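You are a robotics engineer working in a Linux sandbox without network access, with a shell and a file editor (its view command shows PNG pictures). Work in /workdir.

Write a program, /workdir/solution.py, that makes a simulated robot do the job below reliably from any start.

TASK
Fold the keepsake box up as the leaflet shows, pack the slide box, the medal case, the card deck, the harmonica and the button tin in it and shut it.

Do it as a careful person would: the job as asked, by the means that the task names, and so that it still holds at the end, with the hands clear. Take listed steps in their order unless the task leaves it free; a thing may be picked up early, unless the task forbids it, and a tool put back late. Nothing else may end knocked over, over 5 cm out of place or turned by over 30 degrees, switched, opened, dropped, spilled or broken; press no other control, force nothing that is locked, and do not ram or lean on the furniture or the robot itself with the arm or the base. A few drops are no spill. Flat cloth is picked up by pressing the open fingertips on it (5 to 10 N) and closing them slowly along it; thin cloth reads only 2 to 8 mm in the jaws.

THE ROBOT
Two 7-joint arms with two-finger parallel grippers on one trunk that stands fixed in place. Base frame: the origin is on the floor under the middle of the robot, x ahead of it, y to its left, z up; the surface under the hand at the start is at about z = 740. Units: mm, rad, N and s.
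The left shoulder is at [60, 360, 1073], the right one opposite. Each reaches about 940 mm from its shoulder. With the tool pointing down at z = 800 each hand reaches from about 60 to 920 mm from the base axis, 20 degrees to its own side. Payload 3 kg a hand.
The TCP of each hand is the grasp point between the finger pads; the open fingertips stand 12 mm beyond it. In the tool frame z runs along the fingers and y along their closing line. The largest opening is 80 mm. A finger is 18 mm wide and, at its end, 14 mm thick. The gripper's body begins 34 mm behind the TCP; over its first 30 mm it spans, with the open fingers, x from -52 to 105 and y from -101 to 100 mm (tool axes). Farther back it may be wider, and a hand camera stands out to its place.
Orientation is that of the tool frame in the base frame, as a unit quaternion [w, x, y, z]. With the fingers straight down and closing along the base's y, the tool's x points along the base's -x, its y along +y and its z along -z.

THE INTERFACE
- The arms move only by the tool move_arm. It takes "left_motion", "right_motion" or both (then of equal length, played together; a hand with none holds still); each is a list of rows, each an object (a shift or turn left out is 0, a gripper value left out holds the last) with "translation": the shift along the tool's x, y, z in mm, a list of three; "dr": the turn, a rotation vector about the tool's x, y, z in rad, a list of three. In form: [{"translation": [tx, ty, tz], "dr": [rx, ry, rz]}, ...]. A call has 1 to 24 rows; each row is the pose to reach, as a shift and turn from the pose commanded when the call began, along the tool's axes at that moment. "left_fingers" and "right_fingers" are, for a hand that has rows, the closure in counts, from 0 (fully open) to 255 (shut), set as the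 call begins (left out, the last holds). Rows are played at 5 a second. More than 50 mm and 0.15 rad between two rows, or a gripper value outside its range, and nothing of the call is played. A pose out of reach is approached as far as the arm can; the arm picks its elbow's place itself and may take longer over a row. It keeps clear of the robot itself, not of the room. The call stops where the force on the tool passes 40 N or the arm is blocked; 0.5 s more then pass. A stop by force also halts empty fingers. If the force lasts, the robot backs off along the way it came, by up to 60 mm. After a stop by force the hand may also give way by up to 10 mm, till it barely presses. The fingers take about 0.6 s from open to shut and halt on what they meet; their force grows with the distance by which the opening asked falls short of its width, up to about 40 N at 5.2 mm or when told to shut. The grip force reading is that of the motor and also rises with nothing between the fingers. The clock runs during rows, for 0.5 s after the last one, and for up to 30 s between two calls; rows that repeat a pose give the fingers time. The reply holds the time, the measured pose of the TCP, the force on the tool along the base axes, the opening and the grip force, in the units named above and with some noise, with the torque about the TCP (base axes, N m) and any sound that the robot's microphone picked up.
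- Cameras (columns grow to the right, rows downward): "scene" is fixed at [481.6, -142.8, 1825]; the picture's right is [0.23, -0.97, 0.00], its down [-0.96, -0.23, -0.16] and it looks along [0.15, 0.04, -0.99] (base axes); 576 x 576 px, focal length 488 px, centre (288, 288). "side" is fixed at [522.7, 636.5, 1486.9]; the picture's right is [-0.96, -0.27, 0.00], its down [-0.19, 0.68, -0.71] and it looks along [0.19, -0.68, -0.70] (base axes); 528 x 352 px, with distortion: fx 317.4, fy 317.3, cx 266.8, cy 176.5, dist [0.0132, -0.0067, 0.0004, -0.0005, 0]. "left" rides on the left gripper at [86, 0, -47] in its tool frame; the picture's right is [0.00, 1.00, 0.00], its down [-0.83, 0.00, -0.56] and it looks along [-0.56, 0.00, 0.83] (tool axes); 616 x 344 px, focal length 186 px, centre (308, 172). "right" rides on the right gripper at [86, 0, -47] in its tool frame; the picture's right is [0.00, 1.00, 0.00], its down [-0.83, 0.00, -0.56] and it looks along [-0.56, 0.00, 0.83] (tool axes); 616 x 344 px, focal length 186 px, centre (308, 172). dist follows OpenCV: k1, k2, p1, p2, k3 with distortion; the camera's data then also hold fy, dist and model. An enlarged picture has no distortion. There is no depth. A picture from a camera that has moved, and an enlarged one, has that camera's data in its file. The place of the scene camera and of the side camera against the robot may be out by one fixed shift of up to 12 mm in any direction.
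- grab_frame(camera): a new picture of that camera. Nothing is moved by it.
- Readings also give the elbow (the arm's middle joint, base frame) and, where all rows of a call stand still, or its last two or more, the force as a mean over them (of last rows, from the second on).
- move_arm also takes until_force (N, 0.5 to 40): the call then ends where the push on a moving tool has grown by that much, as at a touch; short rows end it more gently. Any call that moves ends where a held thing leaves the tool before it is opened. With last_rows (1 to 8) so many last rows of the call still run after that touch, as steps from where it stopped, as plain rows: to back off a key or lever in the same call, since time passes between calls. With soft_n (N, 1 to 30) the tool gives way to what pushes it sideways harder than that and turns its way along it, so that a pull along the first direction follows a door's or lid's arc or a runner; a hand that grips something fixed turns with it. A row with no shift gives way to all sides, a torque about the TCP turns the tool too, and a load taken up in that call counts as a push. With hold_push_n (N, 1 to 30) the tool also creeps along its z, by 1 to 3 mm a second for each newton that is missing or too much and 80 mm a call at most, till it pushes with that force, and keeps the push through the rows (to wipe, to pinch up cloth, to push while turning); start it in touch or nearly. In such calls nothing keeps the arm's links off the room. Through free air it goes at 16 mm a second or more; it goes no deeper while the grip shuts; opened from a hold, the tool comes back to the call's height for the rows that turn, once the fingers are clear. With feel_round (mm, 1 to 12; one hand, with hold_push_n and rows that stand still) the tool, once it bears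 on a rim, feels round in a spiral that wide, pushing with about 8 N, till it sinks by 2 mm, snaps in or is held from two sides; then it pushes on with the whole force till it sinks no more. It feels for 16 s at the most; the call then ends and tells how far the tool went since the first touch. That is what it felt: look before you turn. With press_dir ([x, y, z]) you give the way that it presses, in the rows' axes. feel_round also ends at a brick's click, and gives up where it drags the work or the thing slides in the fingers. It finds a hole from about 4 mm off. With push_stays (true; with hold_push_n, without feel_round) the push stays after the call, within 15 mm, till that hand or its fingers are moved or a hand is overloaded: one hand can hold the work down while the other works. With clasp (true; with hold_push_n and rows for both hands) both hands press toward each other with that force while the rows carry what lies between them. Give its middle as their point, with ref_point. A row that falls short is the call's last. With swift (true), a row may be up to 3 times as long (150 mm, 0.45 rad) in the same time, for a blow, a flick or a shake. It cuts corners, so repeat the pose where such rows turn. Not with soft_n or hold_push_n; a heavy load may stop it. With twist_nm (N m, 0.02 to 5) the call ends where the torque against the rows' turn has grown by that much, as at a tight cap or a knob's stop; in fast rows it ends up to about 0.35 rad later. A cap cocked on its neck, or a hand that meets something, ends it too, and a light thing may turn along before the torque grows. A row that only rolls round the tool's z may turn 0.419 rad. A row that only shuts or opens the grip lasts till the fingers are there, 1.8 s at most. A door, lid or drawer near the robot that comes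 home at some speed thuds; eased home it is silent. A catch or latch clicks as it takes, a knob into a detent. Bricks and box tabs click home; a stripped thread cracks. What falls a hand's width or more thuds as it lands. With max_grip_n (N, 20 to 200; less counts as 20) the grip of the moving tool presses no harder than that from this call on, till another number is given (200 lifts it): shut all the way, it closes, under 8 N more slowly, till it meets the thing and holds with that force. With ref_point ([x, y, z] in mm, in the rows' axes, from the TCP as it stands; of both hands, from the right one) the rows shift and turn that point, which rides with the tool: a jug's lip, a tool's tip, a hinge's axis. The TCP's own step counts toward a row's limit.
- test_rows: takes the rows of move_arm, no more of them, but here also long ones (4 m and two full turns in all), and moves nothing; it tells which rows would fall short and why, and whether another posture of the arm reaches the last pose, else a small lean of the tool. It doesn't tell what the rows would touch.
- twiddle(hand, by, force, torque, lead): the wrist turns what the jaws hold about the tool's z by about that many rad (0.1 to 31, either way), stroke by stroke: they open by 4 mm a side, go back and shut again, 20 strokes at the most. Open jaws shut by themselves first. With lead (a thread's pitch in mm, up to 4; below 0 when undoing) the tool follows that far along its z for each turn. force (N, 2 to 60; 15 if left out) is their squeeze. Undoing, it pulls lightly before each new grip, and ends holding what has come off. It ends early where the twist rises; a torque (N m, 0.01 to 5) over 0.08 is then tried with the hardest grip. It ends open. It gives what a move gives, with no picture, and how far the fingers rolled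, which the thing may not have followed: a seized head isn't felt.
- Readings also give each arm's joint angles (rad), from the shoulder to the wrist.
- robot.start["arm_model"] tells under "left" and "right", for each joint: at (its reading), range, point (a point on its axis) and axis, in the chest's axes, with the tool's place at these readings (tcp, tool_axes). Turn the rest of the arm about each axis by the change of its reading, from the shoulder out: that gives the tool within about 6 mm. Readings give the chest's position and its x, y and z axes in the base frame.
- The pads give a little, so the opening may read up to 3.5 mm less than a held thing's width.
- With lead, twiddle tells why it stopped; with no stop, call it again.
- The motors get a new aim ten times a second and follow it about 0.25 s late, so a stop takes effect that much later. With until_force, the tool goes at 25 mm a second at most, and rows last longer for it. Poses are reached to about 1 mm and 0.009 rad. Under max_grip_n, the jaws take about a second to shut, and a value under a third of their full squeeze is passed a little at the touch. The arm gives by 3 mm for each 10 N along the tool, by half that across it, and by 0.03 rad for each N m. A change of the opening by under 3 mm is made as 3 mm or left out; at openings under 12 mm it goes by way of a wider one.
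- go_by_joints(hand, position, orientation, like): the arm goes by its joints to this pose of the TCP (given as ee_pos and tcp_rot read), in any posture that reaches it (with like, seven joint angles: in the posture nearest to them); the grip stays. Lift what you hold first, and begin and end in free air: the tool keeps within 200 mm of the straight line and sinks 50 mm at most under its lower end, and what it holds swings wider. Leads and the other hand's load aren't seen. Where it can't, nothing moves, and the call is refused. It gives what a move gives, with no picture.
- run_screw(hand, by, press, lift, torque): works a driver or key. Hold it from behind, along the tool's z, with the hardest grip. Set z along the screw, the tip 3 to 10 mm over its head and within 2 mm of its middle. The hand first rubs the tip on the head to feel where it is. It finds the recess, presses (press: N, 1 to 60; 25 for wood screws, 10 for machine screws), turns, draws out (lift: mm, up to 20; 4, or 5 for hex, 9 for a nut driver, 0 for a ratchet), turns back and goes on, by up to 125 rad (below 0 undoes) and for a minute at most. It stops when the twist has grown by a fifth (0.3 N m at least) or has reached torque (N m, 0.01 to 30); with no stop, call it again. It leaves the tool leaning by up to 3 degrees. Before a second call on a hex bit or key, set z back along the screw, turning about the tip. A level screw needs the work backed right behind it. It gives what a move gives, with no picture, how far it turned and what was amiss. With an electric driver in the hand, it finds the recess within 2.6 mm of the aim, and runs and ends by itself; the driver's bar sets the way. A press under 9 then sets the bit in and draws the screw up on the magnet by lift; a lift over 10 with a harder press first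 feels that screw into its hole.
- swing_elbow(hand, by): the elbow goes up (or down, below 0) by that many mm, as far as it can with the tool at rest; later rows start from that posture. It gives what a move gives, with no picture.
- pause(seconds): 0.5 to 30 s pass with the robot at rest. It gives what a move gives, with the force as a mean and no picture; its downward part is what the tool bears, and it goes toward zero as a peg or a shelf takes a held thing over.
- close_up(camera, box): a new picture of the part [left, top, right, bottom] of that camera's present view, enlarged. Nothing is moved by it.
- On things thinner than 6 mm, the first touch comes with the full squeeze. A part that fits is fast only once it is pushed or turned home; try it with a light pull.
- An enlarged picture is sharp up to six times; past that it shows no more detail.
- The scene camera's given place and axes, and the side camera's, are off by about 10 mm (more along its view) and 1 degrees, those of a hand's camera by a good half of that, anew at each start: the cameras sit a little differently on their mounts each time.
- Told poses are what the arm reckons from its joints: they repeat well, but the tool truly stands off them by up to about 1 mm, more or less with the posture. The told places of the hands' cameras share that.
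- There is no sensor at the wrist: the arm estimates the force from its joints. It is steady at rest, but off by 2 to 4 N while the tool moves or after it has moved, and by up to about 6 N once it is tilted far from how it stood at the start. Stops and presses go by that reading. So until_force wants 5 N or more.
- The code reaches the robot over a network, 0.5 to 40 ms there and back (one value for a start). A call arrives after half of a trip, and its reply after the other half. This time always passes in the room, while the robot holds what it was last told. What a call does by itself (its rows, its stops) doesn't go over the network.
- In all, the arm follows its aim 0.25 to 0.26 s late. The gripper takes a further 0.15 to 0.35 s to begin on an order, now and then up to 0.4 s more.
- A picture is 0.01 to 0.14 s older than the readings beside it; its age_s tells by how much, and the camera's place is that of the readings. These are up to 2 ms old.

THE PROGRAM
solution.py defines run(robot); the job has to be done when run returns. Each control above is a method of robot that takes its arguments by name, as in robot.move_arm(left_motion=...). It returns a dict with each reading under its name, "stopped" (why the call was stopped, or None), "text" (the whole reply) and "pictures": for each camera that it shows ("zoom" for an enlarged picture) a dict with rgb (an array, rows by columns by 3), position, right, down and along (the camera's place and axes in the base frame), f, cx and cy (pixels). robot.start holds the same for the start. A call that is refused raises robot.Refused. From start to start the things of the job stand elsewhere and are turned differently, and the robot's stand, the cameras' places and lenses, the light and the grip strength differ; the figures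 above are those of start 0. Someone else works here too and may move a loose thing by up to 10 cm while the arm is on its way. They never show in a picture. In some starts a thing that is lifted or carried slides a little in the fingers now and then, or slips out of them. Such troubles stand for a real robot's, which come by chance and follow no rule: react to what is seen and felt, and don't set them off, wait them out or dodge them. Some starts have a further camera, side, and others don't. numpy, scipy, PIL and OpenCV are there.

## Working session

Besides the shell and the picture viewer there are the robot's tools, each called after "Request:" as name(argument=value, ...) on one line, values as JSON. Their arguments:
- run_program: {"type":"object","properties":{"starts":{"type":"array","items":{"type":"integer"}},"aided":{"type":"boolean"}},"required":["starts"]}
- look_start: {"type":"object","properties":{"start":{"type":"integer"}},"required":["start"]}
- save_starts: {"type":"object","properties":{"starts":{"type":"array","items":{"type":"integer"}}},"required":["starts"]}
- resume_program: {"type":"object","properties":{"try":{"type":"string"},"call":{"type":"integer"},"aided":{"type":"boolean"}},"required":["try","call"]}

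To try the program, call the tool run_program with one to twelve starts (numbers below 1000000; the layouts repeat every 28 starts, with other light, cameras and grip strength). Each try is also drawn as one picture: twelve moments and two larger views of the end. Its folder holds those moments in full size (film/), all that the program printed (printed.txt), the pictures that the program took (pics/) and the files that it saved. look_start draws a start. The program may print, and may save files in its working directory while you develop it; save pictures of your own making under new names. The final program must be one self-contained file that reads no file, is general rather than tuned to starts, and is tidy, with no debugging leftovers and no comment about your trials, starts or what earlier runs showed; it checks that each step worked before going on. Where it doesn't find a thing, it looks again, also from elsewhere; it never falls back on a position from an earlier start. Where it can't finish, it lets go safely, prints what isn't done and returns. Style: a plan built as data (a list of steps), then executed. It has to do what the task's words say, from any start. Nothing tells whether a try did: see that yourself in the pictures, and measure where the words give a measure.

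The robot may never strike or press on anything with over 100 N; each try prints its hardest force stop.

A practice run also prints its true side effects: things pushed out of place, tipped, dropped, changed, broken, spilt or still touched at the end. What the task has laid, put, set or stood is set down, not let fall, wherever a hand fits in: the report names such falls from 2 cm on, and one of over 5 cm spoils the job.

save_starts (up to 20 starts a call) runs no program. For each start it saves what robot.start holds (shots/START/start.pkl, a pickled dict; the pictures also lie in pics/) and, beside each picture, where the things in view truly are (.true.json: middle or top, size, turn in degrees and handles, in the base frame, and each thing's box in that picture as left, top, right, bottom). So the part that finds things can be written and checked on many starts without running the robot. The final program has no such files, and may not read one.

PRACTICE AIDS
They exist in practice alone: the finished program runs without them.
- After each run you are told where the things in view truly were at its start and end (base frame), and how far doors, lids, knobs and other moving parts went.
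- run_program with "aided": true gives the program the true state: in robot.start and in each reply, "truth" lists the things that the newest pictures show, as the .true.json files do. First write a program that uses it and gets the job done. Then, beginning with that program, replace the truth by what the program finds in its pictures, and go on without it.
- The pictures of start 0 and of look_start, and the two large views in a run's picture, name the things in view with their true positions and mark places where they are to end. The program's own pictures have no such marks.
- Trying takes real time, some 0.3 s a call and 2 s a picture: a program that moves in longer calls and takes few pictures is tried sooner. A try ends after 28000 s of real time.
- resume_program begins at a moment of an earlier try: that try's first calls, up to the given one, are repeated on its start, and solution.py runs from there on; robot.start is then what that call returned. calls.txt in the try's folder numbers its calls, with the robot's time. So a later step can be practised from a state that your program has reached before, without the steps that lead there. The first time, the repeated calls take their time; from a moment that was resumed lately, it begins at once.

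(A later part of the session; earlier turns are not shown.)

```bash
cd /workdir; cat src/f_job.py
```

```text
# ----------------------------------------------------------------------------------- the job

GOOD_FIT = 0.6      # this share of the blank's silhouette has to fit the picture
GRID = np.stack(np.meshgrid(np.arange(380.0, 1000, 5), np.arange(-760.0, 760, 5), indexing='ij'), axis=-1)


class Bench:
    """Seeing what lies on the table, and moving it about."""

    def __init__(self, robot):
        self.arms = Arms(robot)
        self.cameras = {hand: Camera() for hand in HANDS}
        self.gain = {}                  # of each gripper, in N for each mm that it falls short
        self.blank = Blank()
        self.work = Blank()             # where the blank is to lie while it is folded
        self.bare = np.zeros(GRID.shape[:2], bool)
        self.edge = None                # the x of the table's front edge
        self.places = {}                # of the keepsakes: x, y and yaw
        self.packed = set()
        self.held = None                # the hand and the keepsake in it
        self.holder = None              # the hand that presses the blank down

    def view(self, hand):
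        picture = self.arms.picture(hand)
        load = ()
        if self.held and self.held[0] == hand:
            load = (body(self.held[1], (0, 0, 0), -TABLE - 9 - TIP, 8) - [0, 0, 4]) * [1, 1, -1]
        return View(picture, self.cameras[hand], self.arms.flip, self.arms.pose(hand), self.arms.gap(hand), load)

    def overviews(self, x=500.0, y=250.0, height=320.0):
        for hand in HANDS:
            self.arms.travel(hand, (np.array([x, y * SIDE[hand], TABLE + height]), DOWN), gap=0)
        return [self.view(hand) for hand in HANDS]

    # ---- the blank

    def find_blank(self):
        for spot in ((500, 250, 320), (580, 300, 290), (450, 220, 340)):
            state, share = search_blank(self.overviews(*spot), self.blank.state)
            if share > 0.2:
                break
        else:
            raise GiveUp('the blank is not to be seen')
        for hand in HANDS:
            self.gain[hand] = float(np.clip(self.arms.read(hand, 'finger_force'), 20, 45)) / 10.4
        if abs(state[2]) > 90 and not self.places:
            self.arms.mirror()
            self.cameras = {hand: self.cameras[OTHER[hand]] for hand in HANDS}
            self.gain = {hand: self.gain[OTHER[hand]] for hand in HANDS}
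            state[1:3] = -state[1], wrap(180 - state[2])
        self.blank.state = state

    def tune_camera(self, hand):
        """Work out how the hand's camera really sits, from four looks at the flat blank."""
        camera = self.cameras[hand]
        for _ in range(3):
            self.arms.park(OTHER[hand])
            views = []
            for yaw, x, y, height in ((0, -20, -110, 230), (75, 0, -90, 150), (0, -50, 110, 130), (-75, 0, 100, 150)):
                spot = self.blank.point(x, 70 + (100 + y) * SIDE[hand], height)
                self.arms.travel(hand, (spot, rz(yaw * SIDE[hand]) @ DOWN), gap=0)
                views.append(self.view(hand))
            state, _ = coarse_pose(views, self.blank.state, 16, 3)
            for view in views:
                view.balance(state)
            for _ in range(3):
                state, share = fine_fit(views, state, pose_doubt(), camera)
            if share > 0.8:
                self.blank.state = state
                return
            camera.mount = np.zeros(6)
            self.find_blank()
        raise GiveUp(f'the pictures of the {hand} camera do not agree')

    def measure(self, views, spans=None):
        """Fit the blank to the views; spans gives the hinges that have moved, each with its possible range."""
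        spans = spans or {}
        doubt = pose_doubt() + np.where(self.blank.state != 0, 2.0, 0.0)
        doubt[[INDEX[hinge] for hinge in spans]] = 12.0
        fits = []
        for step in (0, 8, 40):
            state = self.blank.state
            if step:
                state, _ = coarse_pose(views, state, step, 2 if step < 10 else 4)
            for hinge, span in spans.items():
                state = coarse_angle(views, state, hinge, *span)
            fits.append(fine_fit(views, state, doubt))
            if fits[-1][1] > 0.85:
                break
        state, share = max(fits, key=lambda fit: fit[1])
        if share > GOOD_FIT:
            self.blank.state = state
        return share > GOOD_FIT

    def look(self, hand, poses, spans=None, gap=None):
        """Measure the blank from the poses that poses() gives for it, and end at the last of them."""
        for attempt in range(5):
            before = self.blank.state.copy()
            views = []
            for pose in poses():
                self.arms.travel(hand, pose, gap, height=80)
                views.append(self.view(hand))
            if self.measure(views, spans):
                change = abs(self.blank.state - before)
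                if max(change[:2]) < 15 and change[2] < 4:
                    return
            else:
                self.look_again(hand, spans, attempt)
        raise GiveUp('the blank is lost from sight')

    def look_again(self, hand, spans, attempt):
        """Look for the blank from higher up."""
        spot = self.blank.point(-80, 160 if hand == 'left' else 0, 220 + 30 * attempt)
        self.arms.travel(hand, (spot, DOWN))
        views = [self.view(hand)]
        if not self.measure(views, spans):
            state, share = search_blank(views, self.blank.state)
            if share > 0.3:
                self.blank.state = state

    def hover(self, x, y, height, yaw=0.0):
        """The pose with the fingertips at this point of the blank's frame, pointing down."""
        return tip_pose(self.blank.point(x, y, height), self.blank.axes @ rz(yaw) @ DOWN)

    def off_place(self):
        """How far the blank is from its work place."""
        return max(np.linalg.norm(self.blank.point(0, y) - self.work.point(0, y)) for y in (-100, 250))

    def drag(self, handle, thickness, leeway):
        """Draw the blank to its work place by a wall; handle() gives the right hand's pose astride that wall."""
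        arms, blank = self.arms, self.blank
        for _ in range(5):
            if self.off_place() < leeway:
                return
            self.clear_way()
            arms.park('left')
            self.look('right', lambda: [raised(handle(), 80)], gap=36)
            if self.off_place() < leeway or any(self.in_the_way(*item) for item in self.places.items()):
                continue
            p, r = handle()
            arms.move('right', [(p - 40 * r[:, 2], r)])
            if not arms.touch('right', (p, r), 9):
                arms.grip('right', 0, rows=6, max_grip_n=20)
                if abs(arms.gap('right') - thickness) < 3:
                    blank.state[:3] = self.work.state[:3]
                    arms.move('right', [handle()], step=12, swing=2)
                arms.grip('right', 36, max_grip_n=200)
            arms.shift('right', -40 * arms.aim['right'][1][:, 2])
            self.look('right', lambda: [raised(handle(), 80)])
        raise GiveUp('the blank cannot be drawn to where the hands reach it')

    def settle(self, leeway=12.0):
        """Bring the blank back to its work place by the near side wall."""
        def handle():
            crease = Crease(self.blank, 'near side', 'right')
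            out, height = 38 * unit(crease.angle)
            return crease.point(out, HALF_CARD + height), crease.tilted(crease.angle - 90)

        self.drag(handle, 3.5, leeway)

    def hold_down(self, hand, x, y, force=25):
        """Keep the blank down with the shut fingers of one hand."""
        yaw = -90 if hand == 'left' else 0
        self.look(hand, lambda: [self.hover(x, y, 115, yaw)], gap=0)
        self.arms.move(hand, [self.hover(x, y, 15, yaw), self.hover(x, y, 5, yaw)])
        self.holder = hand
        self.arms.keep_pressing(hand, force)

    def release(self):
        if self.holder:
            hand, self.holder = self.holder, None
            self.arms.rise(hand, 110)

    # ---- the keepsakes

    def survey(self):
        """Find the table's edge, its bare parts and the keepsakes, and choose the work place."""
        for spot in ((540, 300, 300), (650, 420, 260), (560, 220, 220)):
            views = self.overviews(*spot)
            for view in views:
                pixels, seen = view.project(np.insert(GRID, 2, TABLE, axis=-1))
                self.bare |= seen & (view.sample(view.table, pixels) > 0.9)
            self.edge = float(GRID[np.argmax(self.bare.sum(axis=1) > 30), 0, 0])
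            for name in THINGS:
                if name not in self.places:
                    self.sight(name, views, self.on_table)
            if len(self.places) == len(THINGS):
                return self.choose_work_place()
        raise GiveUp('not found: ' + ', '.join(name for name in THINGS if name not in self.places))

    def choose_work_place(self):
        self.work.state[:2] = max(600.0, self.edge + 112), -30.0

    def on_table(self, point):
        return self.edge < point[0] < 1050 and abs(point[1]) < 720

    def floor_at(self, point):
        """How high over the table a keepsake lies there."""
        x, y, _ = self.blank.local(np.array([*point[:2], TABLE]))
        return 3.0 if abs(x) < 100 and -105 < y < 360 else 0.0

    def sight(self, name, views, allowed, floor=0.0):
        """Note where the views show the keepsake; False if they do not."""
        best = 0.0
        for view in views:
            pose, fit = find_thing(view, name, self.blank.state, self.edge, allowed, floor)
            if fit > 0.4 and fit - np.linalg.norm(pose[:2] - view.origin[:2]) / 2000 > best:
                best = fit - np.linalg.norm(pose[:2] - view.origin[:2]) / 2000
                self.places[name] = pose
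        return best > 0

    def seek(self, name):
        """Look for a keepsake that is not where it was."""
        last = self.places[name]
        hand = self.hand_for(last)
        spots = [(last[0] - 60, last[1], 200), (540, 300 * SIDE[hand], 300), (*self.blank.point(-70, 0)[:2], 220),
                 (640, 420 * SIDE[hand], 260), (540, -150 * SIDE[hand], 300)]
        self.arms.park(OTHER[hand])
        for x, y, height in spots:
            self.arms.travel(hand, (self.within_reach(hand, (max(x, 450), y), TABLE + height), DOWN), gap=0)
            if self.sight(name, [self.view(hand)], self.on_table):
                return
        raise GiveUp(f'the {name} is lost from sight')

    @staticmethod
    def hand_for(point):
        return min(HANDS, key=lambda hand: reach(hand, point))

    @staticmethod
    def within_reach(hand, point, z, most=750.0):
        way = np.array(point[:2]) - SHOULDER[hand][:2]
        return np.append(SHOULDER[hand][:2] + way * min(1.0, most / np.linalg.norm(way)), z)

    def room_round(self, points, name):
        """The least distance from the points to any keepsake but the named one."""
        return min(np.linalg.norm(points[:, None] - footprint(other, place), axis=2).min()
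                   for other, place in self.places.items() if other != name)

    def in_the_way(self, name, place):
        """Whether the blank, on its way to the work place, or the hands there would meet the keepsake."""
        if name in self.packed:
            return False
        points = footprint(name, place)
        now, goal = self.blank.state[:3], self.work.state[:3]
        gaps = [distance_to_blank(points, now + (goal - now) * part) for part in np.linspace(0, 1, 9)]
        by_handle = np.linalg.norm(points - self.blank.point(-160, 0)[:2], axis=1).min() < 35
        return gaps[-1] < 30 or min(gaps) < min(12, gaps[0] - 3) or by_handle

    def spare_place(self, hand, name):
        """The nearest bare place for the keepsake that is out of the way."""
        cells = int(radius(name) + 15) // 5
        roomy = cv2.erode(np.uint8(self.bare), cv2.getStructuringElement(cv2.MORPH_ELLIPSE, (2 * cells + 1,) * 2))
        spots = GRID[::3, ::3][roomy[::3, ::3] > 0]
        for spot in spots[np.argsort(np.linalg.norm(spots - self.places[name][:2], axis=1))]:
            if not 380 < reach(hand, spot) < 740 or spot[1] * SIDE[hand] > 600:
                continue
            place = np.array([*spot, 0.0])
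            points = footprint(name, place)
            if (distance_to_blank(points, self.work.state) > 50 and distance_to_blank(points, self.blank.state) > 35
                    and not self.in_the_way(name, place) and self.room_round(points, name) > 35):
                return place
        raise GiveUp(f'there is no room to put the {name} aside')

    def clear_way(self):
        """Put aside the keepsakes that lie where the blank is to be folded."""
        for name in THINGS:
            for _ in range(4):
                if not self.in_the_way(name, self.places[name]):
                    break
                hand = self.approach(name)
                place = self.spare_place(hand, name)
                if self.take(hand, name):
                    self.put_down(hand, name, place, clearance=28)

    def grasp_pose(self, hand, name, place, floor):
        yaw = wrap(place[2], 180)
        if is_round(name) and not floor:
            def room(yaw):
                fingers = place[:2] + np.outer([-42, 42], unit(yaw + 90))
                return min(self.room_round(fingers, name), 25) - abs(yaw) / 100
            yaw = max(range(-90, 91, 30), key=room)
        if abs(yaw) > 80:
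            yaw = wrap(yaw + 90 * SIDE[hand], 180) - 90 * SIDE[hand]
        return tip_pose([place[0], place[1], TABLE + floor + 9], rz(yaw) @ DOWN)

    def approach(self, name):
        """Bring a hand over the keepsake, ready to take it, and return that hand."""
        arms = self.arms
        for _ in range(8):
            place = self.places[name]
            hand, floor = self.hand_for(place), self.floor_at(place)
            arms.park(OTHER[hand])
            far = reach(hand, place) > REACH
            if far:
                pose = self.within_reach(hand, place, TABLE + 120), rz(heading(place - SHOULDER[hand])) @ DOWN
            else:
                pose = raised(self.grasp_pose(hand, name, place, floor), 90)
            arms.travel(hand, pose, gap=min(80, THINGS[name].width + 18))
            if not self.sight(name, [self.view(hand)], lambda spot: np.linalg.norm(spot - place[:2]) < 130, floor):
                self.seek(name)
            elif far and reach(hand, self.places[name]) > REACH:
                self.draw_near(hand, name)
            elif not far:
                change = self.places[name] - place
                if np.linalg.norm(change[:2]) < 15 and abs(wrap(change[2], 180)) < 10:
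                    return hand
        raise GiveUp(f'the {name} cannot be reached')

    def draw_near(self, hand, name):
        """Slide a keepsake into reach with a fingertip on its top."""
        arms, place = self.arms, self.places[name]
        distance, bearing = reach(hand, place), heading(place - SHOULDER[hand])

        def goal(swerve):
            ways = place[:2] - np.outer(np.arange(5, 260, 5), unit(bearing + swerve))
            path = ways[:np.argmax([reach(hand, way) < REACH - 25 for way in ways]) + 1]
            room = min(self.room_round(path, name), distance_to_blank(path, self.blank.state) + 30)
            return min(room, radius(name) + 30) - abs(swerve) / 10, path[-1]

        end = max((goal(swerve) for swerve in range(-45, 46, 15)), key=lambda option: option[0])[1]
        rotation = rz(bearing) @ ry(-np.clip((distance - 770) / 3.3, 8, 35)) @ DOWN
        pose = tip_pose([*place[:2], TABLE + THINGS[name].height], rotation, x=HALF_FINGER)
        arms.move(hand, [(pose[0] + 80 * UP + 30 * arms.inward(hand), rotation), raised(pose, 15), raised(pose, 3)], gap=0)
        arms.bear(hand, arms.force(hand) + 12 * UP, steps=5)
        arms.shift(hand, np.append(end - place[:2], 0), step=8)
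        arms.rise(hand, 60)
        self.places[name] = np.append(end, place[2])

    def holds(self, hand, name):
        return abs(self.arms.gap(hand) - THINGS[name].width + 1) < 5

    def take(self, hand, name):
        """Grip the keepsake that the hand hovers over; False if that failed."""
        arms, place = self.arms, self.places[name]
        pose = self.grasp_pose(hand, name, place, self.floor_at(place))
        if abs(wrap(heading(pose[1][:, 0]) - heading(arms.aim[hand][1][:, 0]))) > 90:
            pose = pose[0], rz(180) @ pose[1]
        arms.move(hand, [raised(pose, 50), raised(pose, 22)])
        if not arms.touch(hand, pose, 9):
            arms.grip(hand, 0, rows=6, max_grip_n=20)
            if self.holds(hand, name):
                self.held = hand, name
                return True
            arms.grip(hand, min(80, arms.gap(hand) + 15), max_grip_n=200)
        arms.rise(hand, 70)
        return False

    def lower(self, hand, name, pose):
        """Set the held keepsake down at pose and let go; False if it came to rest on something else."""
        arms = self.arms
        arms.touch(hand, raised(pose, -1), 7)
        if arms.pose(hand)[0][2] > pose[0][2] + 8:
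            arms.shift(hand, 20 * UP)
            return False
        arms.grip(hand, arms.gap(hand) + 7.5, max_grip_n=200)
        self.held = None
        arms.move(hand, [raised(pose, 25), raised(pose, 100)], step=25)
        return True

    def put_down(self, hand, name, place, clearance):
        """Carry the held keepsake to a place on the table."""
        pose = self.grasp_pose(hand, name, place, 0.0)
        self.arms.travel(hand, raised(pose, clearance), height=clearance + 9 + TIP)
        if not self.holds(hand, name):
            self.held = None
            self.seek(name)
        elif self.lower(hand, name, pose):
            self.places[name] = place
            if not self.sight(name, [self.view(hand)], lambda spot: np.linalg.norm(spot - place[:2]) < 100):
                self.seek(name)
        else:
            raise Stopped(f'the {name} does not come down on the table')
```

```bash
cd /workdir; cat src/g_fold.py
```

```text
def along_front(angle):
    """The direction, as (y, z), of a front panel that has been raised by angle."""
    return unit(180 - angle)


class Job(Bench):
    """The steps of the leaflet, and the packing."""

    def raise_panel(self, hand, name, aim, least):
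        """Fold a panel up till it stays at about aim, and at least at least."""
        spans = {name: (-4, 124)}
        if name.endswith('side'):
            spans.update({name.replace('side', end + ' ear'): (-48, 4) for end in ('front', 'back')})

        def poses():
            crease = Crease(self.blank, name, hand)
            return [crease.above(-170, 82), crease.above(-5, 72)]

        goal, swept = aim / SET, None
        for _ in range(14):
            self.arms.park(OTHER[hand])
            self.look(hand, poses, spans, gap=80)
            crease = Crease(self.blank, name, hand)
            if crease.angle > least:
                return
            if swept == goal:
                goal = min(goal + (aim - crease.angle) / SET, 178)
            if name != 'near side' and self.off_place() > (25 if reach(hand, crease.origin) < REACH - 15 else 12):
                self.settle()
                swept = None
                continue
            pinch = Pinch(self.arms, hand, crease, self.gain[hand])
            try:
                swept = pinch.sweep(goal) if crease.length * unit(crease.angle)[1] > 20.5 else pinch.climb()
            except Stopped:
                swept = None
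            pinch.leave()
        raise GiveUp(f'the {name} does not stay up')

    def crease_sides(self):
        """Press both side walls far over, so that they stay upright."""
        self.settle(leeway=20)
        self.arms.park('right')
        self.hold_down('left', 0, 240)
        for name in ('far side', 'near side'):
            def poses():
                crease = Crease(self.blank, name, 'right')
                return [crease.above(-150, 90), crease.above(0, 85)]

            spans = {name: (40, 124), **{name.replace('side', end + ' ear'): (-56, 4) for end in ('front', 'back')}}
            self.look('right', poses, spans, gap=0)
            for goal in (160, 164, 168):
                if self.blank[name] < 90:
                    self.press_over('right', Crease(self.blank, name, 'right'), goal)
                    self.look('right', poses, spans)
            if self.blank[name] < 84:
                raise GiveUp(f'the {name} leans out')
        self.release()

    def press_over(self, hand, crease, goal, most=31):
        """Push a standing wall inward with shut fingers, then press on its edge till it is at goal."""
        arms = self.arms

        def pose(angle, radius, off=0.0):
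            out, height = radius * unit(angle) + (HALF_CARD + off) * unit(angle - 90)
            return crease.pose(crease.point(out, HALF_CARD + height), 0, 0)

        start = pose(crease.angle, 43, 11)
        arms.move(hand, [raised(start, 45), start])
        zero = arms.force(hand)
        arms.move(hand, [pose(90, 43), pose(105, 43), pose(120, 46), pose(130, 52), pose(135, 56)], step=8)
        for _ in range(14):
            height = arms.pose(hand)[0][2] - TIP - TABLE - 2.8
            angle = 180 - np.degrees(np.arcsin(np.clip(height / crease.length, 0, 1)))
            if angle > goal:
                break
            shift = arms.trim(hand, zero + most * UP, 3.5)
            lead = (crease.point(crease.length * unit(angle + 3)[0] + FINGER - 5, 0) - arms.pose(hand)[0]) @ crease.out
            arms.move(hand, [(arms.aim[hand][0] + shift + (np.clip(lead, -3, 3) - shift @ crease.out) * crease.out,
                              crease.level)] * 3)
        arms.pause(4)
        arms.move(hand, [pose(back, 50) for back in (140, 125, 110, 95, 80)], step=6)
        arms.rise(hand, 45)

    def fold_ears(self, end, aim):
        """Swing the two ears of one end in, while the other hand keeps the blank down."""
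        hand, sign = ('left', 1) if end == 'back' else ('right', -1)
        self.settle(leeway=20)
        self.arms.park(hand)
        self.hold_down(OTHER[hand], 0, -135 if end == 'back' else 220)
        for side, across in (('far', 1), ('near', -1)):
            name = f'{side} {end} ear'

            def pose(angle, off=0.0):
                rotation = self.blank.axes @ rx(-20 * sign) @ DOWN
                along, normal = unit(angle - 90), unit(angle)
                spot = (42 if angle > 0 else 30) * along - (HALF_CARD + off) * normal
                spot[0] -= HALF_FINGER * np.clip(5 * normal[0], -1, 1)
                if angle < 0:
                    spot[0] = 59.8 * along[0] - HALF_CARD - HALF_FINGER - off
                point = self.blank.point(across * (101.6 - spot[0]), sign * (103.2 - spot[1]), 20)
                return tip_pose(point, rotation, y=-sign * FINGER)

            def poses():
                return [self.hover(across * 90, sign * 110, 110)]

            for attempt in range(4):
                self.look(hand, poses, {name: (-56, 100), f'{side} side': (70, 110)}, gap=0)
                if self.blank[name] > 45:
                    break
                if attempt == 3:
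                    raise GiveUp(f'the {name} does not stay in')
                first = min(self.blank[name] - 6, -10)
                self.arms.move(hand, [raised(pose(first, 6), 60), pose(first, 6)])
                goal = aim / SET
                path = (first / 2, 1, 10, 20, 30, 45, 60, 75, 90, 105, 120, 135, goal)
                self.arms.move(hand, [pose(angle) for angle in path], step=7)
                self.arms.pause(4)
                self.arms.move(hand, [pose(angle) for angle in (130, 110, 90, 75)], step=8)
                self.arms.rise(hand, 60)
                self.blank[name] = aim
            self.blank[name] = aim
        self.arms.park(hand)
        self.release()

    def look_at_front(self):
        spans = {'front wall': (-2, 94), 'inner wall': (0, 110)}
        self.look('right', lambda: [self.hover(0, -240, 100), self.hover(0, -140, 130)], spans, gap=50)

    def raise_front(self):
        """Lift the front wall, with the standing inner wall as its handle."""
        arms, blank = self.arms, self.blank
        self.settle(leeway=20)
        arms.park('right')
        self.hold_down('left', 0, 85, 28)
        for attempt in range(4):
            self.look_at_front()
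            if blank['front wall'] > 30:
                return
            low = blank['front wall']
            slope = low + blank['wall top'] + blank['inner wall']

            def pose(angle, out=0.0):
                handle = slope + (102 - slope) * (angle - low) / (88 - low)
                y, z = [-106.5, HALF_CARD] + 57.6 * along_front(angle) + (30 + out) * along_front(handle)
                return blank.point(0, y, z), blank.axes @ rx(90 - handle) @ DOWN

            arms.move('right', [raised(pose(low, 45), 30), pose(low, 45), pose(low)], gap=44)
            arms.grip('right', 0, rows=6, max_grip_n=20)
            if 1 < arms.gap('right') < 6:
                arms.move('right', [pose(angle) for angle in np.linspace(low, 88, 8)], step=4)
                arms.pause(4)
                arms.move('right', [pose(75), pose(62)], step=5)
                blank['front wall'], blank['inner wall'] = 48, 35
            arms.grip('right', 40, max_grip_n=200)
            arms.rise('right', 60)
        raise GiveUp('the front wall does not stay up')

    def roll_pose(self, wall, roll, radius, lean):
        """The pose and gap at which the inner finger has rolled the inner wall over by roll."""
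        slope = wall + roll
        contact = ([0, HALF_CARD] + 51.1 * along_front(wall) + 6.5 * along_front(wall + roll * (0.15 + roll / 514))
                   + radius * along_front(slope) + HALF_CARD * along_front(slope - 90))
        if slope < 180 - lean:
            contact += FINGER * (along_front(slope) - along_front(180 - lean))
        gap = min(52, (contact[0] + HALF_CARD) / unit(lean)[0]) if roll > 70 else 52
        point = self.blank.point(0, contact[0] - 106.5, contact[1])
        return tip_pose(point, self.blank.axes @ rx(lean) @ DOWN, y=gap / 2), gap

    def lock_front(self):
        """Roll the inner wall over the ears, and press its tabs into their slots."""
        arms, blank = self.arms, self.blank
        path = ((50, 45, 30, 32), (70, 46, 30, 32), (86, 48, 30, 32), (88, 62, 28.5, 32), (89, 76, 28, 32),
                (89, 90, 28, 32), (89, 105, 28, 24), (89, 120, 28, 16), (90, 135, 29, 9), (90, 143, 30, 6),
                (90, 150, 31, 3), (90, 156, 32, 0), (90, 162, 32, 0), (90, 168, 33, 0), (90, 174, 33, 0),
                (90, 180, 33, 0))
        for attempt in range(4):
            if not self.holder:
                self.raise_front()
            pose, gap = self.roll_pose(25, 45, 30, 32)
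            arms.move('right', [(pose[0] + blank.axes @ [0, -20, 70], pose[1]), pose], gap)
            zero, clicks = arms.force('right'), arms.clicks
            for stage in path:
                pose, gap = self.roll_pose(*stage)
                arms.move('right', [pose], gap, step=5, swing=3.5)
            self.seat_tabs(zero)
            arms.rise('right', 70)
            blank['front wall'], blank['wall top'], blank['inner wall'] = 89, 87, 93
            self.look('right', lambda: [self.hover(0, -240, 100), self.hover(0, -140, 130)], {'front wall': (30, 94)})
            if blank['front wall'] > 82 and arms.clicks > clicks:
                self.release()
                return
        raise GiveUp('the tabs of the front wall do not catch')

    def seat_tabs(self, zero):
        """Astride the double wall, press its top down with the palm till the tabs click home."""
        arms = self.arms
        clicks = arms.clicks

        def palm(gap, force, dwell):
            arms.move('right', [self.hover(0, -103.2, 19)] * 4, gap, step=4)
            arms.move('right', [self.hover(0, -103.2, 12)], step=4)
            arms.bear('right', zero + force * UP, limit=3)
            arms.pause(dwell)

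        for attempt in range(3):
            palm(13.5, 29, 3)
            palm(10, 30, 1)
            palm(30, 32, 3)
            if arms.clicks > clicks + 1:
                break
        arms.move('right', [self.hover(0, -103.2, 19)], step=4)

    # ---- packing

    def is_packed(self, name):
        corners = self.blank.local(body(name, self.places[name]))
        return bool((abs(corners[:, :2]) < 104).all())

    def pack(self, name):
        """Lay a keepsake in its place in the box."""
        arms, blank = self.arms, self.blank
        x, y, yaw = THINGS[name].spot
        for _ in range(6):
            hand = self.approach(name)
            if not self.take(hand, name):
                continue

            def pose(height=0.0):
                return self.hover(x, y, 12 + height, -yaw * SIDE[hand])

            arms.shift(hand, 15 * UP, step=8)
            self.look(hand, lambda: [pose(60)])
            if not self.holds(hand, name):
                self.held = None
                self.seek(name)
                continue
            arms.move(hand, [pose(58)])
            if not self.lower(hand, name, pose()):
                raise Stopped(f'the {name} does not go down in the box')
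            self.places[name] = np.append(blank.point(x, y)[:2], blank.yaw + yaw)
            if not self.sight(name, [self.view(hand)], lambda spot: self.floor_at(spot) > 0, 3.0):
                self.seek(name)
            if self.is_packed(name):
                self.packed.add(name)
                return
        raise GiveUp(f'the {name} is not in the box')

    # ---- the lid

    def draw_box_along(self):
        """Draw the box by its front wall to where both hands reach the lid."""
        self.work.state[:3] = max(620.0, self.edge + 95), -205.0, 0.0
        self.drag(lambda: self.hover(0, -103.2, 38), 9.5, 15)

    def lid_point(self, back, lid, length):
        """The point (y, z) that lies at length along the lid."""
        return [106.5, HALF_CARD] + 51.1 * unit(back) + length * unit(back + lid)

    def backing(self, x, y, z, lean):
        """The left hand's pose for leaning its shut fingers on the box from behind."""
        return tip_pose(self.blank.point(x, y, z), self.blank.axes @ rx(-lean) @ rz(-90) @ DOWN, x=-HALF_FINGER)

    def raise_lid(self):
        """Stand the back wall and the lid up, with the flap as a handle, and back them with the left hand."""
        arms, blank = self.arms, self.blank
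        arms.park('left')
        self.look('right', lambda: [self.hover(-60, 200, 130, 30)], {'flap': (30, 110)}, gap=50)
        low = blank['back wall'] + blank['lid']
        slope = low + blank['flap'] - 75

        def pose(back, out=0.0):
            lean = slope + (50 - slope) * (back - low) / (88 - low)
            y, z = self.lid_point(back, 10 * min(1, (back - low) / 25), 203.5) + (30 + out) * unit(90 + lean)
            return blank.point(-30, y, z), blank.axes @ rx(lean) @ ry(-15) @ DOWN

        arms.move('right', [pose(low, 70), pose(low)])
        arms.grip('right', 0, rows=6, max_grip_n=20)
        if not 1 < arms.gap('right') < 7:
            raise Stopped('the flap is not in the fingers')
        arms.move('right', [pose(back) for back in np.linspace(low, 88, 16)[1:]], step=12)
        arms.move('left', [self.backing(-65, 220, 130, 55)], gap=0)
        arms.move('left', [self.backing(-65, 120, 112, 55), self.backing(-65, 102.5, 112, 55)], step=12)
        arms.pause(2)
        arms.grip('right', 60, max_grip_n=200)
        arms.move('right', [pose(88, 55)], gap=80)
        blank['back wall'], blank['lid'], blank['flap'] = 87, 10, 45

    def straddle(self, lid, flap, back=45.0, gap=None, lean=None):
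        """The right hand's pose and gap with one fingertip on the lid and the other on the flap."""
        on_lid = self.lid_point(88, lid, 203 - back) + HALF_CARD * unit(lid - 2)
        on_flap = self.lid_point(88, lid, 203) + 22 * unit(88 + lid + flap) + HALF_CARD * unit(lid + flap - 2)
        gap = gap or float(np.linalg.norm(on_lid - on_flap))
        lean = heading(on_lid - on_flap) if lean is None else lean
        return tip_pose(self.blank.point(35, *on_lid), self.blank.axes @ rx(lean) @ DOWN, y=gap / 2), gap

    def shut_lid(self):
        """Bring the lid down, tuck its flap in behind the front wall and press it flush."""
        arms, blank = self.arms, self.blank
        start, _ = self.straddle(1, 105, 18, 80, -8)
        arms.move('right', [raised(start, 70)])
        arms.move('right', [start] + [self.straddle(lid, 105, 18 + lid / 5, 80, -8)[0] for lid in (8, 16, 24, 32)], step=12)
        arms.move('left', [self.backing(-65, 122, 112, 55), self.backing(30, 122, 40, 35),
                           self.backing(30, 109.3, 40, 35)], step=12)
        arms.move('right', [self.straddle(lid, 105, 25, 80, -10)[0] for lid in (40, 48, 56, 62, 68, 73)], step=12)
        for lid, flap in ((73, 15), (73, 35), (73, 55), (73, 75), (73, 92), (74, 112), (78, 110), (81, 106), (83, 101)):
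            pose, gap = self.straddle(lid, flap)
            arms.move('right', [pose] * 2, gap, step=10, swing=3.5)
        pose, gap = self.straddle(83, 101, gap=gap + 8)
        arms.move('right', [pose] * 3, gap)
        arms.rise('right', 45)
        arms.move('right', [self.hover(0, -60, 125)], gap=0)
        arms.move('right', [self.hover(0, -60, 85)])
        arms.touch('right', self.hover(0, -60, 53), 14)
        arms.pause(4)
        arms.rise('right', 60)
        arms.shift('left', blank.axes @ [0, 60, 0])
        arms.park('left')
        blank['back wall'], blank['lid'], blank['flap'] = 88, 92, 87
        self.look('right', lambda: [self.hover(-110, 0, 120)], {'lid': (40, 96)})
        if blank['back wall'] + blank['lid'] < 177:
            raise GiveUp('the lid does not stay shut')

    def let_go(self):
        """Put down what is held, open the fingers and take both hands clear."""
        arms = self.arms
        for hand in HANDS:
            try:
                if self.held and self.held[0] == hand and self.holds(hand, self.held[1]):
                    name = self.held[1]
                    self.put_down(hand, name, self.places[name], clearance=62)
                if arms.gap(hand) > 1:
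                    arms.grip(hand, min(80, arms.gap(hand) + 12), max_grip_n=200)
                arms.lift(hand, 130)
            except (Stopped, GiveUp):
                continue
        self.held = self.holder = None

    def stand_clear(self):
        for hand in HANDS:
            self.arms.park(hand)


PLAN = [
    ('find the blank', Job.find_blank),
    ('tune the left camera', Job.tune_camera, 'left'),
    ('tune the right camera', Job.tune_camera, 'right'),
    ('find the keepsakes', Job.survey),
    ('make room', Job.clear_way),
    ('raise the near side wall', Job.raise_panel, 'right', 'near side', 73, 62),
    ('draw the blank into reach', Job.settle),
    ('raise the far side wall', Job.raise_panel, 'right', 'far side', 73, 62),
    ('crease the side walls upright', Job.crease_sides),
    ('fold the back ears in', Job.fold_ears, 'back', 88),
    ('fold the front ears in', Job.fold_ears, 'front', 85),
    ('crease the inner wall', Job.raise_panel, 'right', 'inner wall', 72, 58),
    ('raise the front wall', Job.raise_front),
    ('roll the inner wall into its slots', Job.lock_front),
    ('raise the far wing', Job.raise_panel, 'left', 'far wing', 97, 91),
    ('raise the near wing', Job.raise_panel, 'left', 'near wing', 97, 91),
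    ('raise the flap', Job.raise_panel, 'left', 'flap', 58, 48),
    *[(f'pack the {name}', Job.pack, name) for name in THINGS],
    ('draw the box along', Job.draw_box_along),
    ('raise the back wall and the lid', Job.raise_lid),
    ('shut the lid', Job.shut_lid),
    ('take the hands clear', Job.stand_clear),
]


def carry_out(job, action, arguments, tries=3):
    """Do one step; where a move of it is stopped, let go and begin it anew."""
    for _ in range(tries):
        try:
            return action(job, *arguments)
        except Stopped as stop:
            why = stop
            job.let_go()
    raise GiveUp(why)


def run(robot):
    job = Job(robot)
    for number, (_, action, *arguments) in enumerate(PLAN):
        try:
            carry_out(job, action, arguments)
        except (GiveUp, robot.Refused) as why:
            job.let_go()
            print(f'Gave up: {why}. Not done: ' + '; '.join(step[0] for step in PLAN[number:]))
            return
    print('The box is folded, packed and shut.')
```

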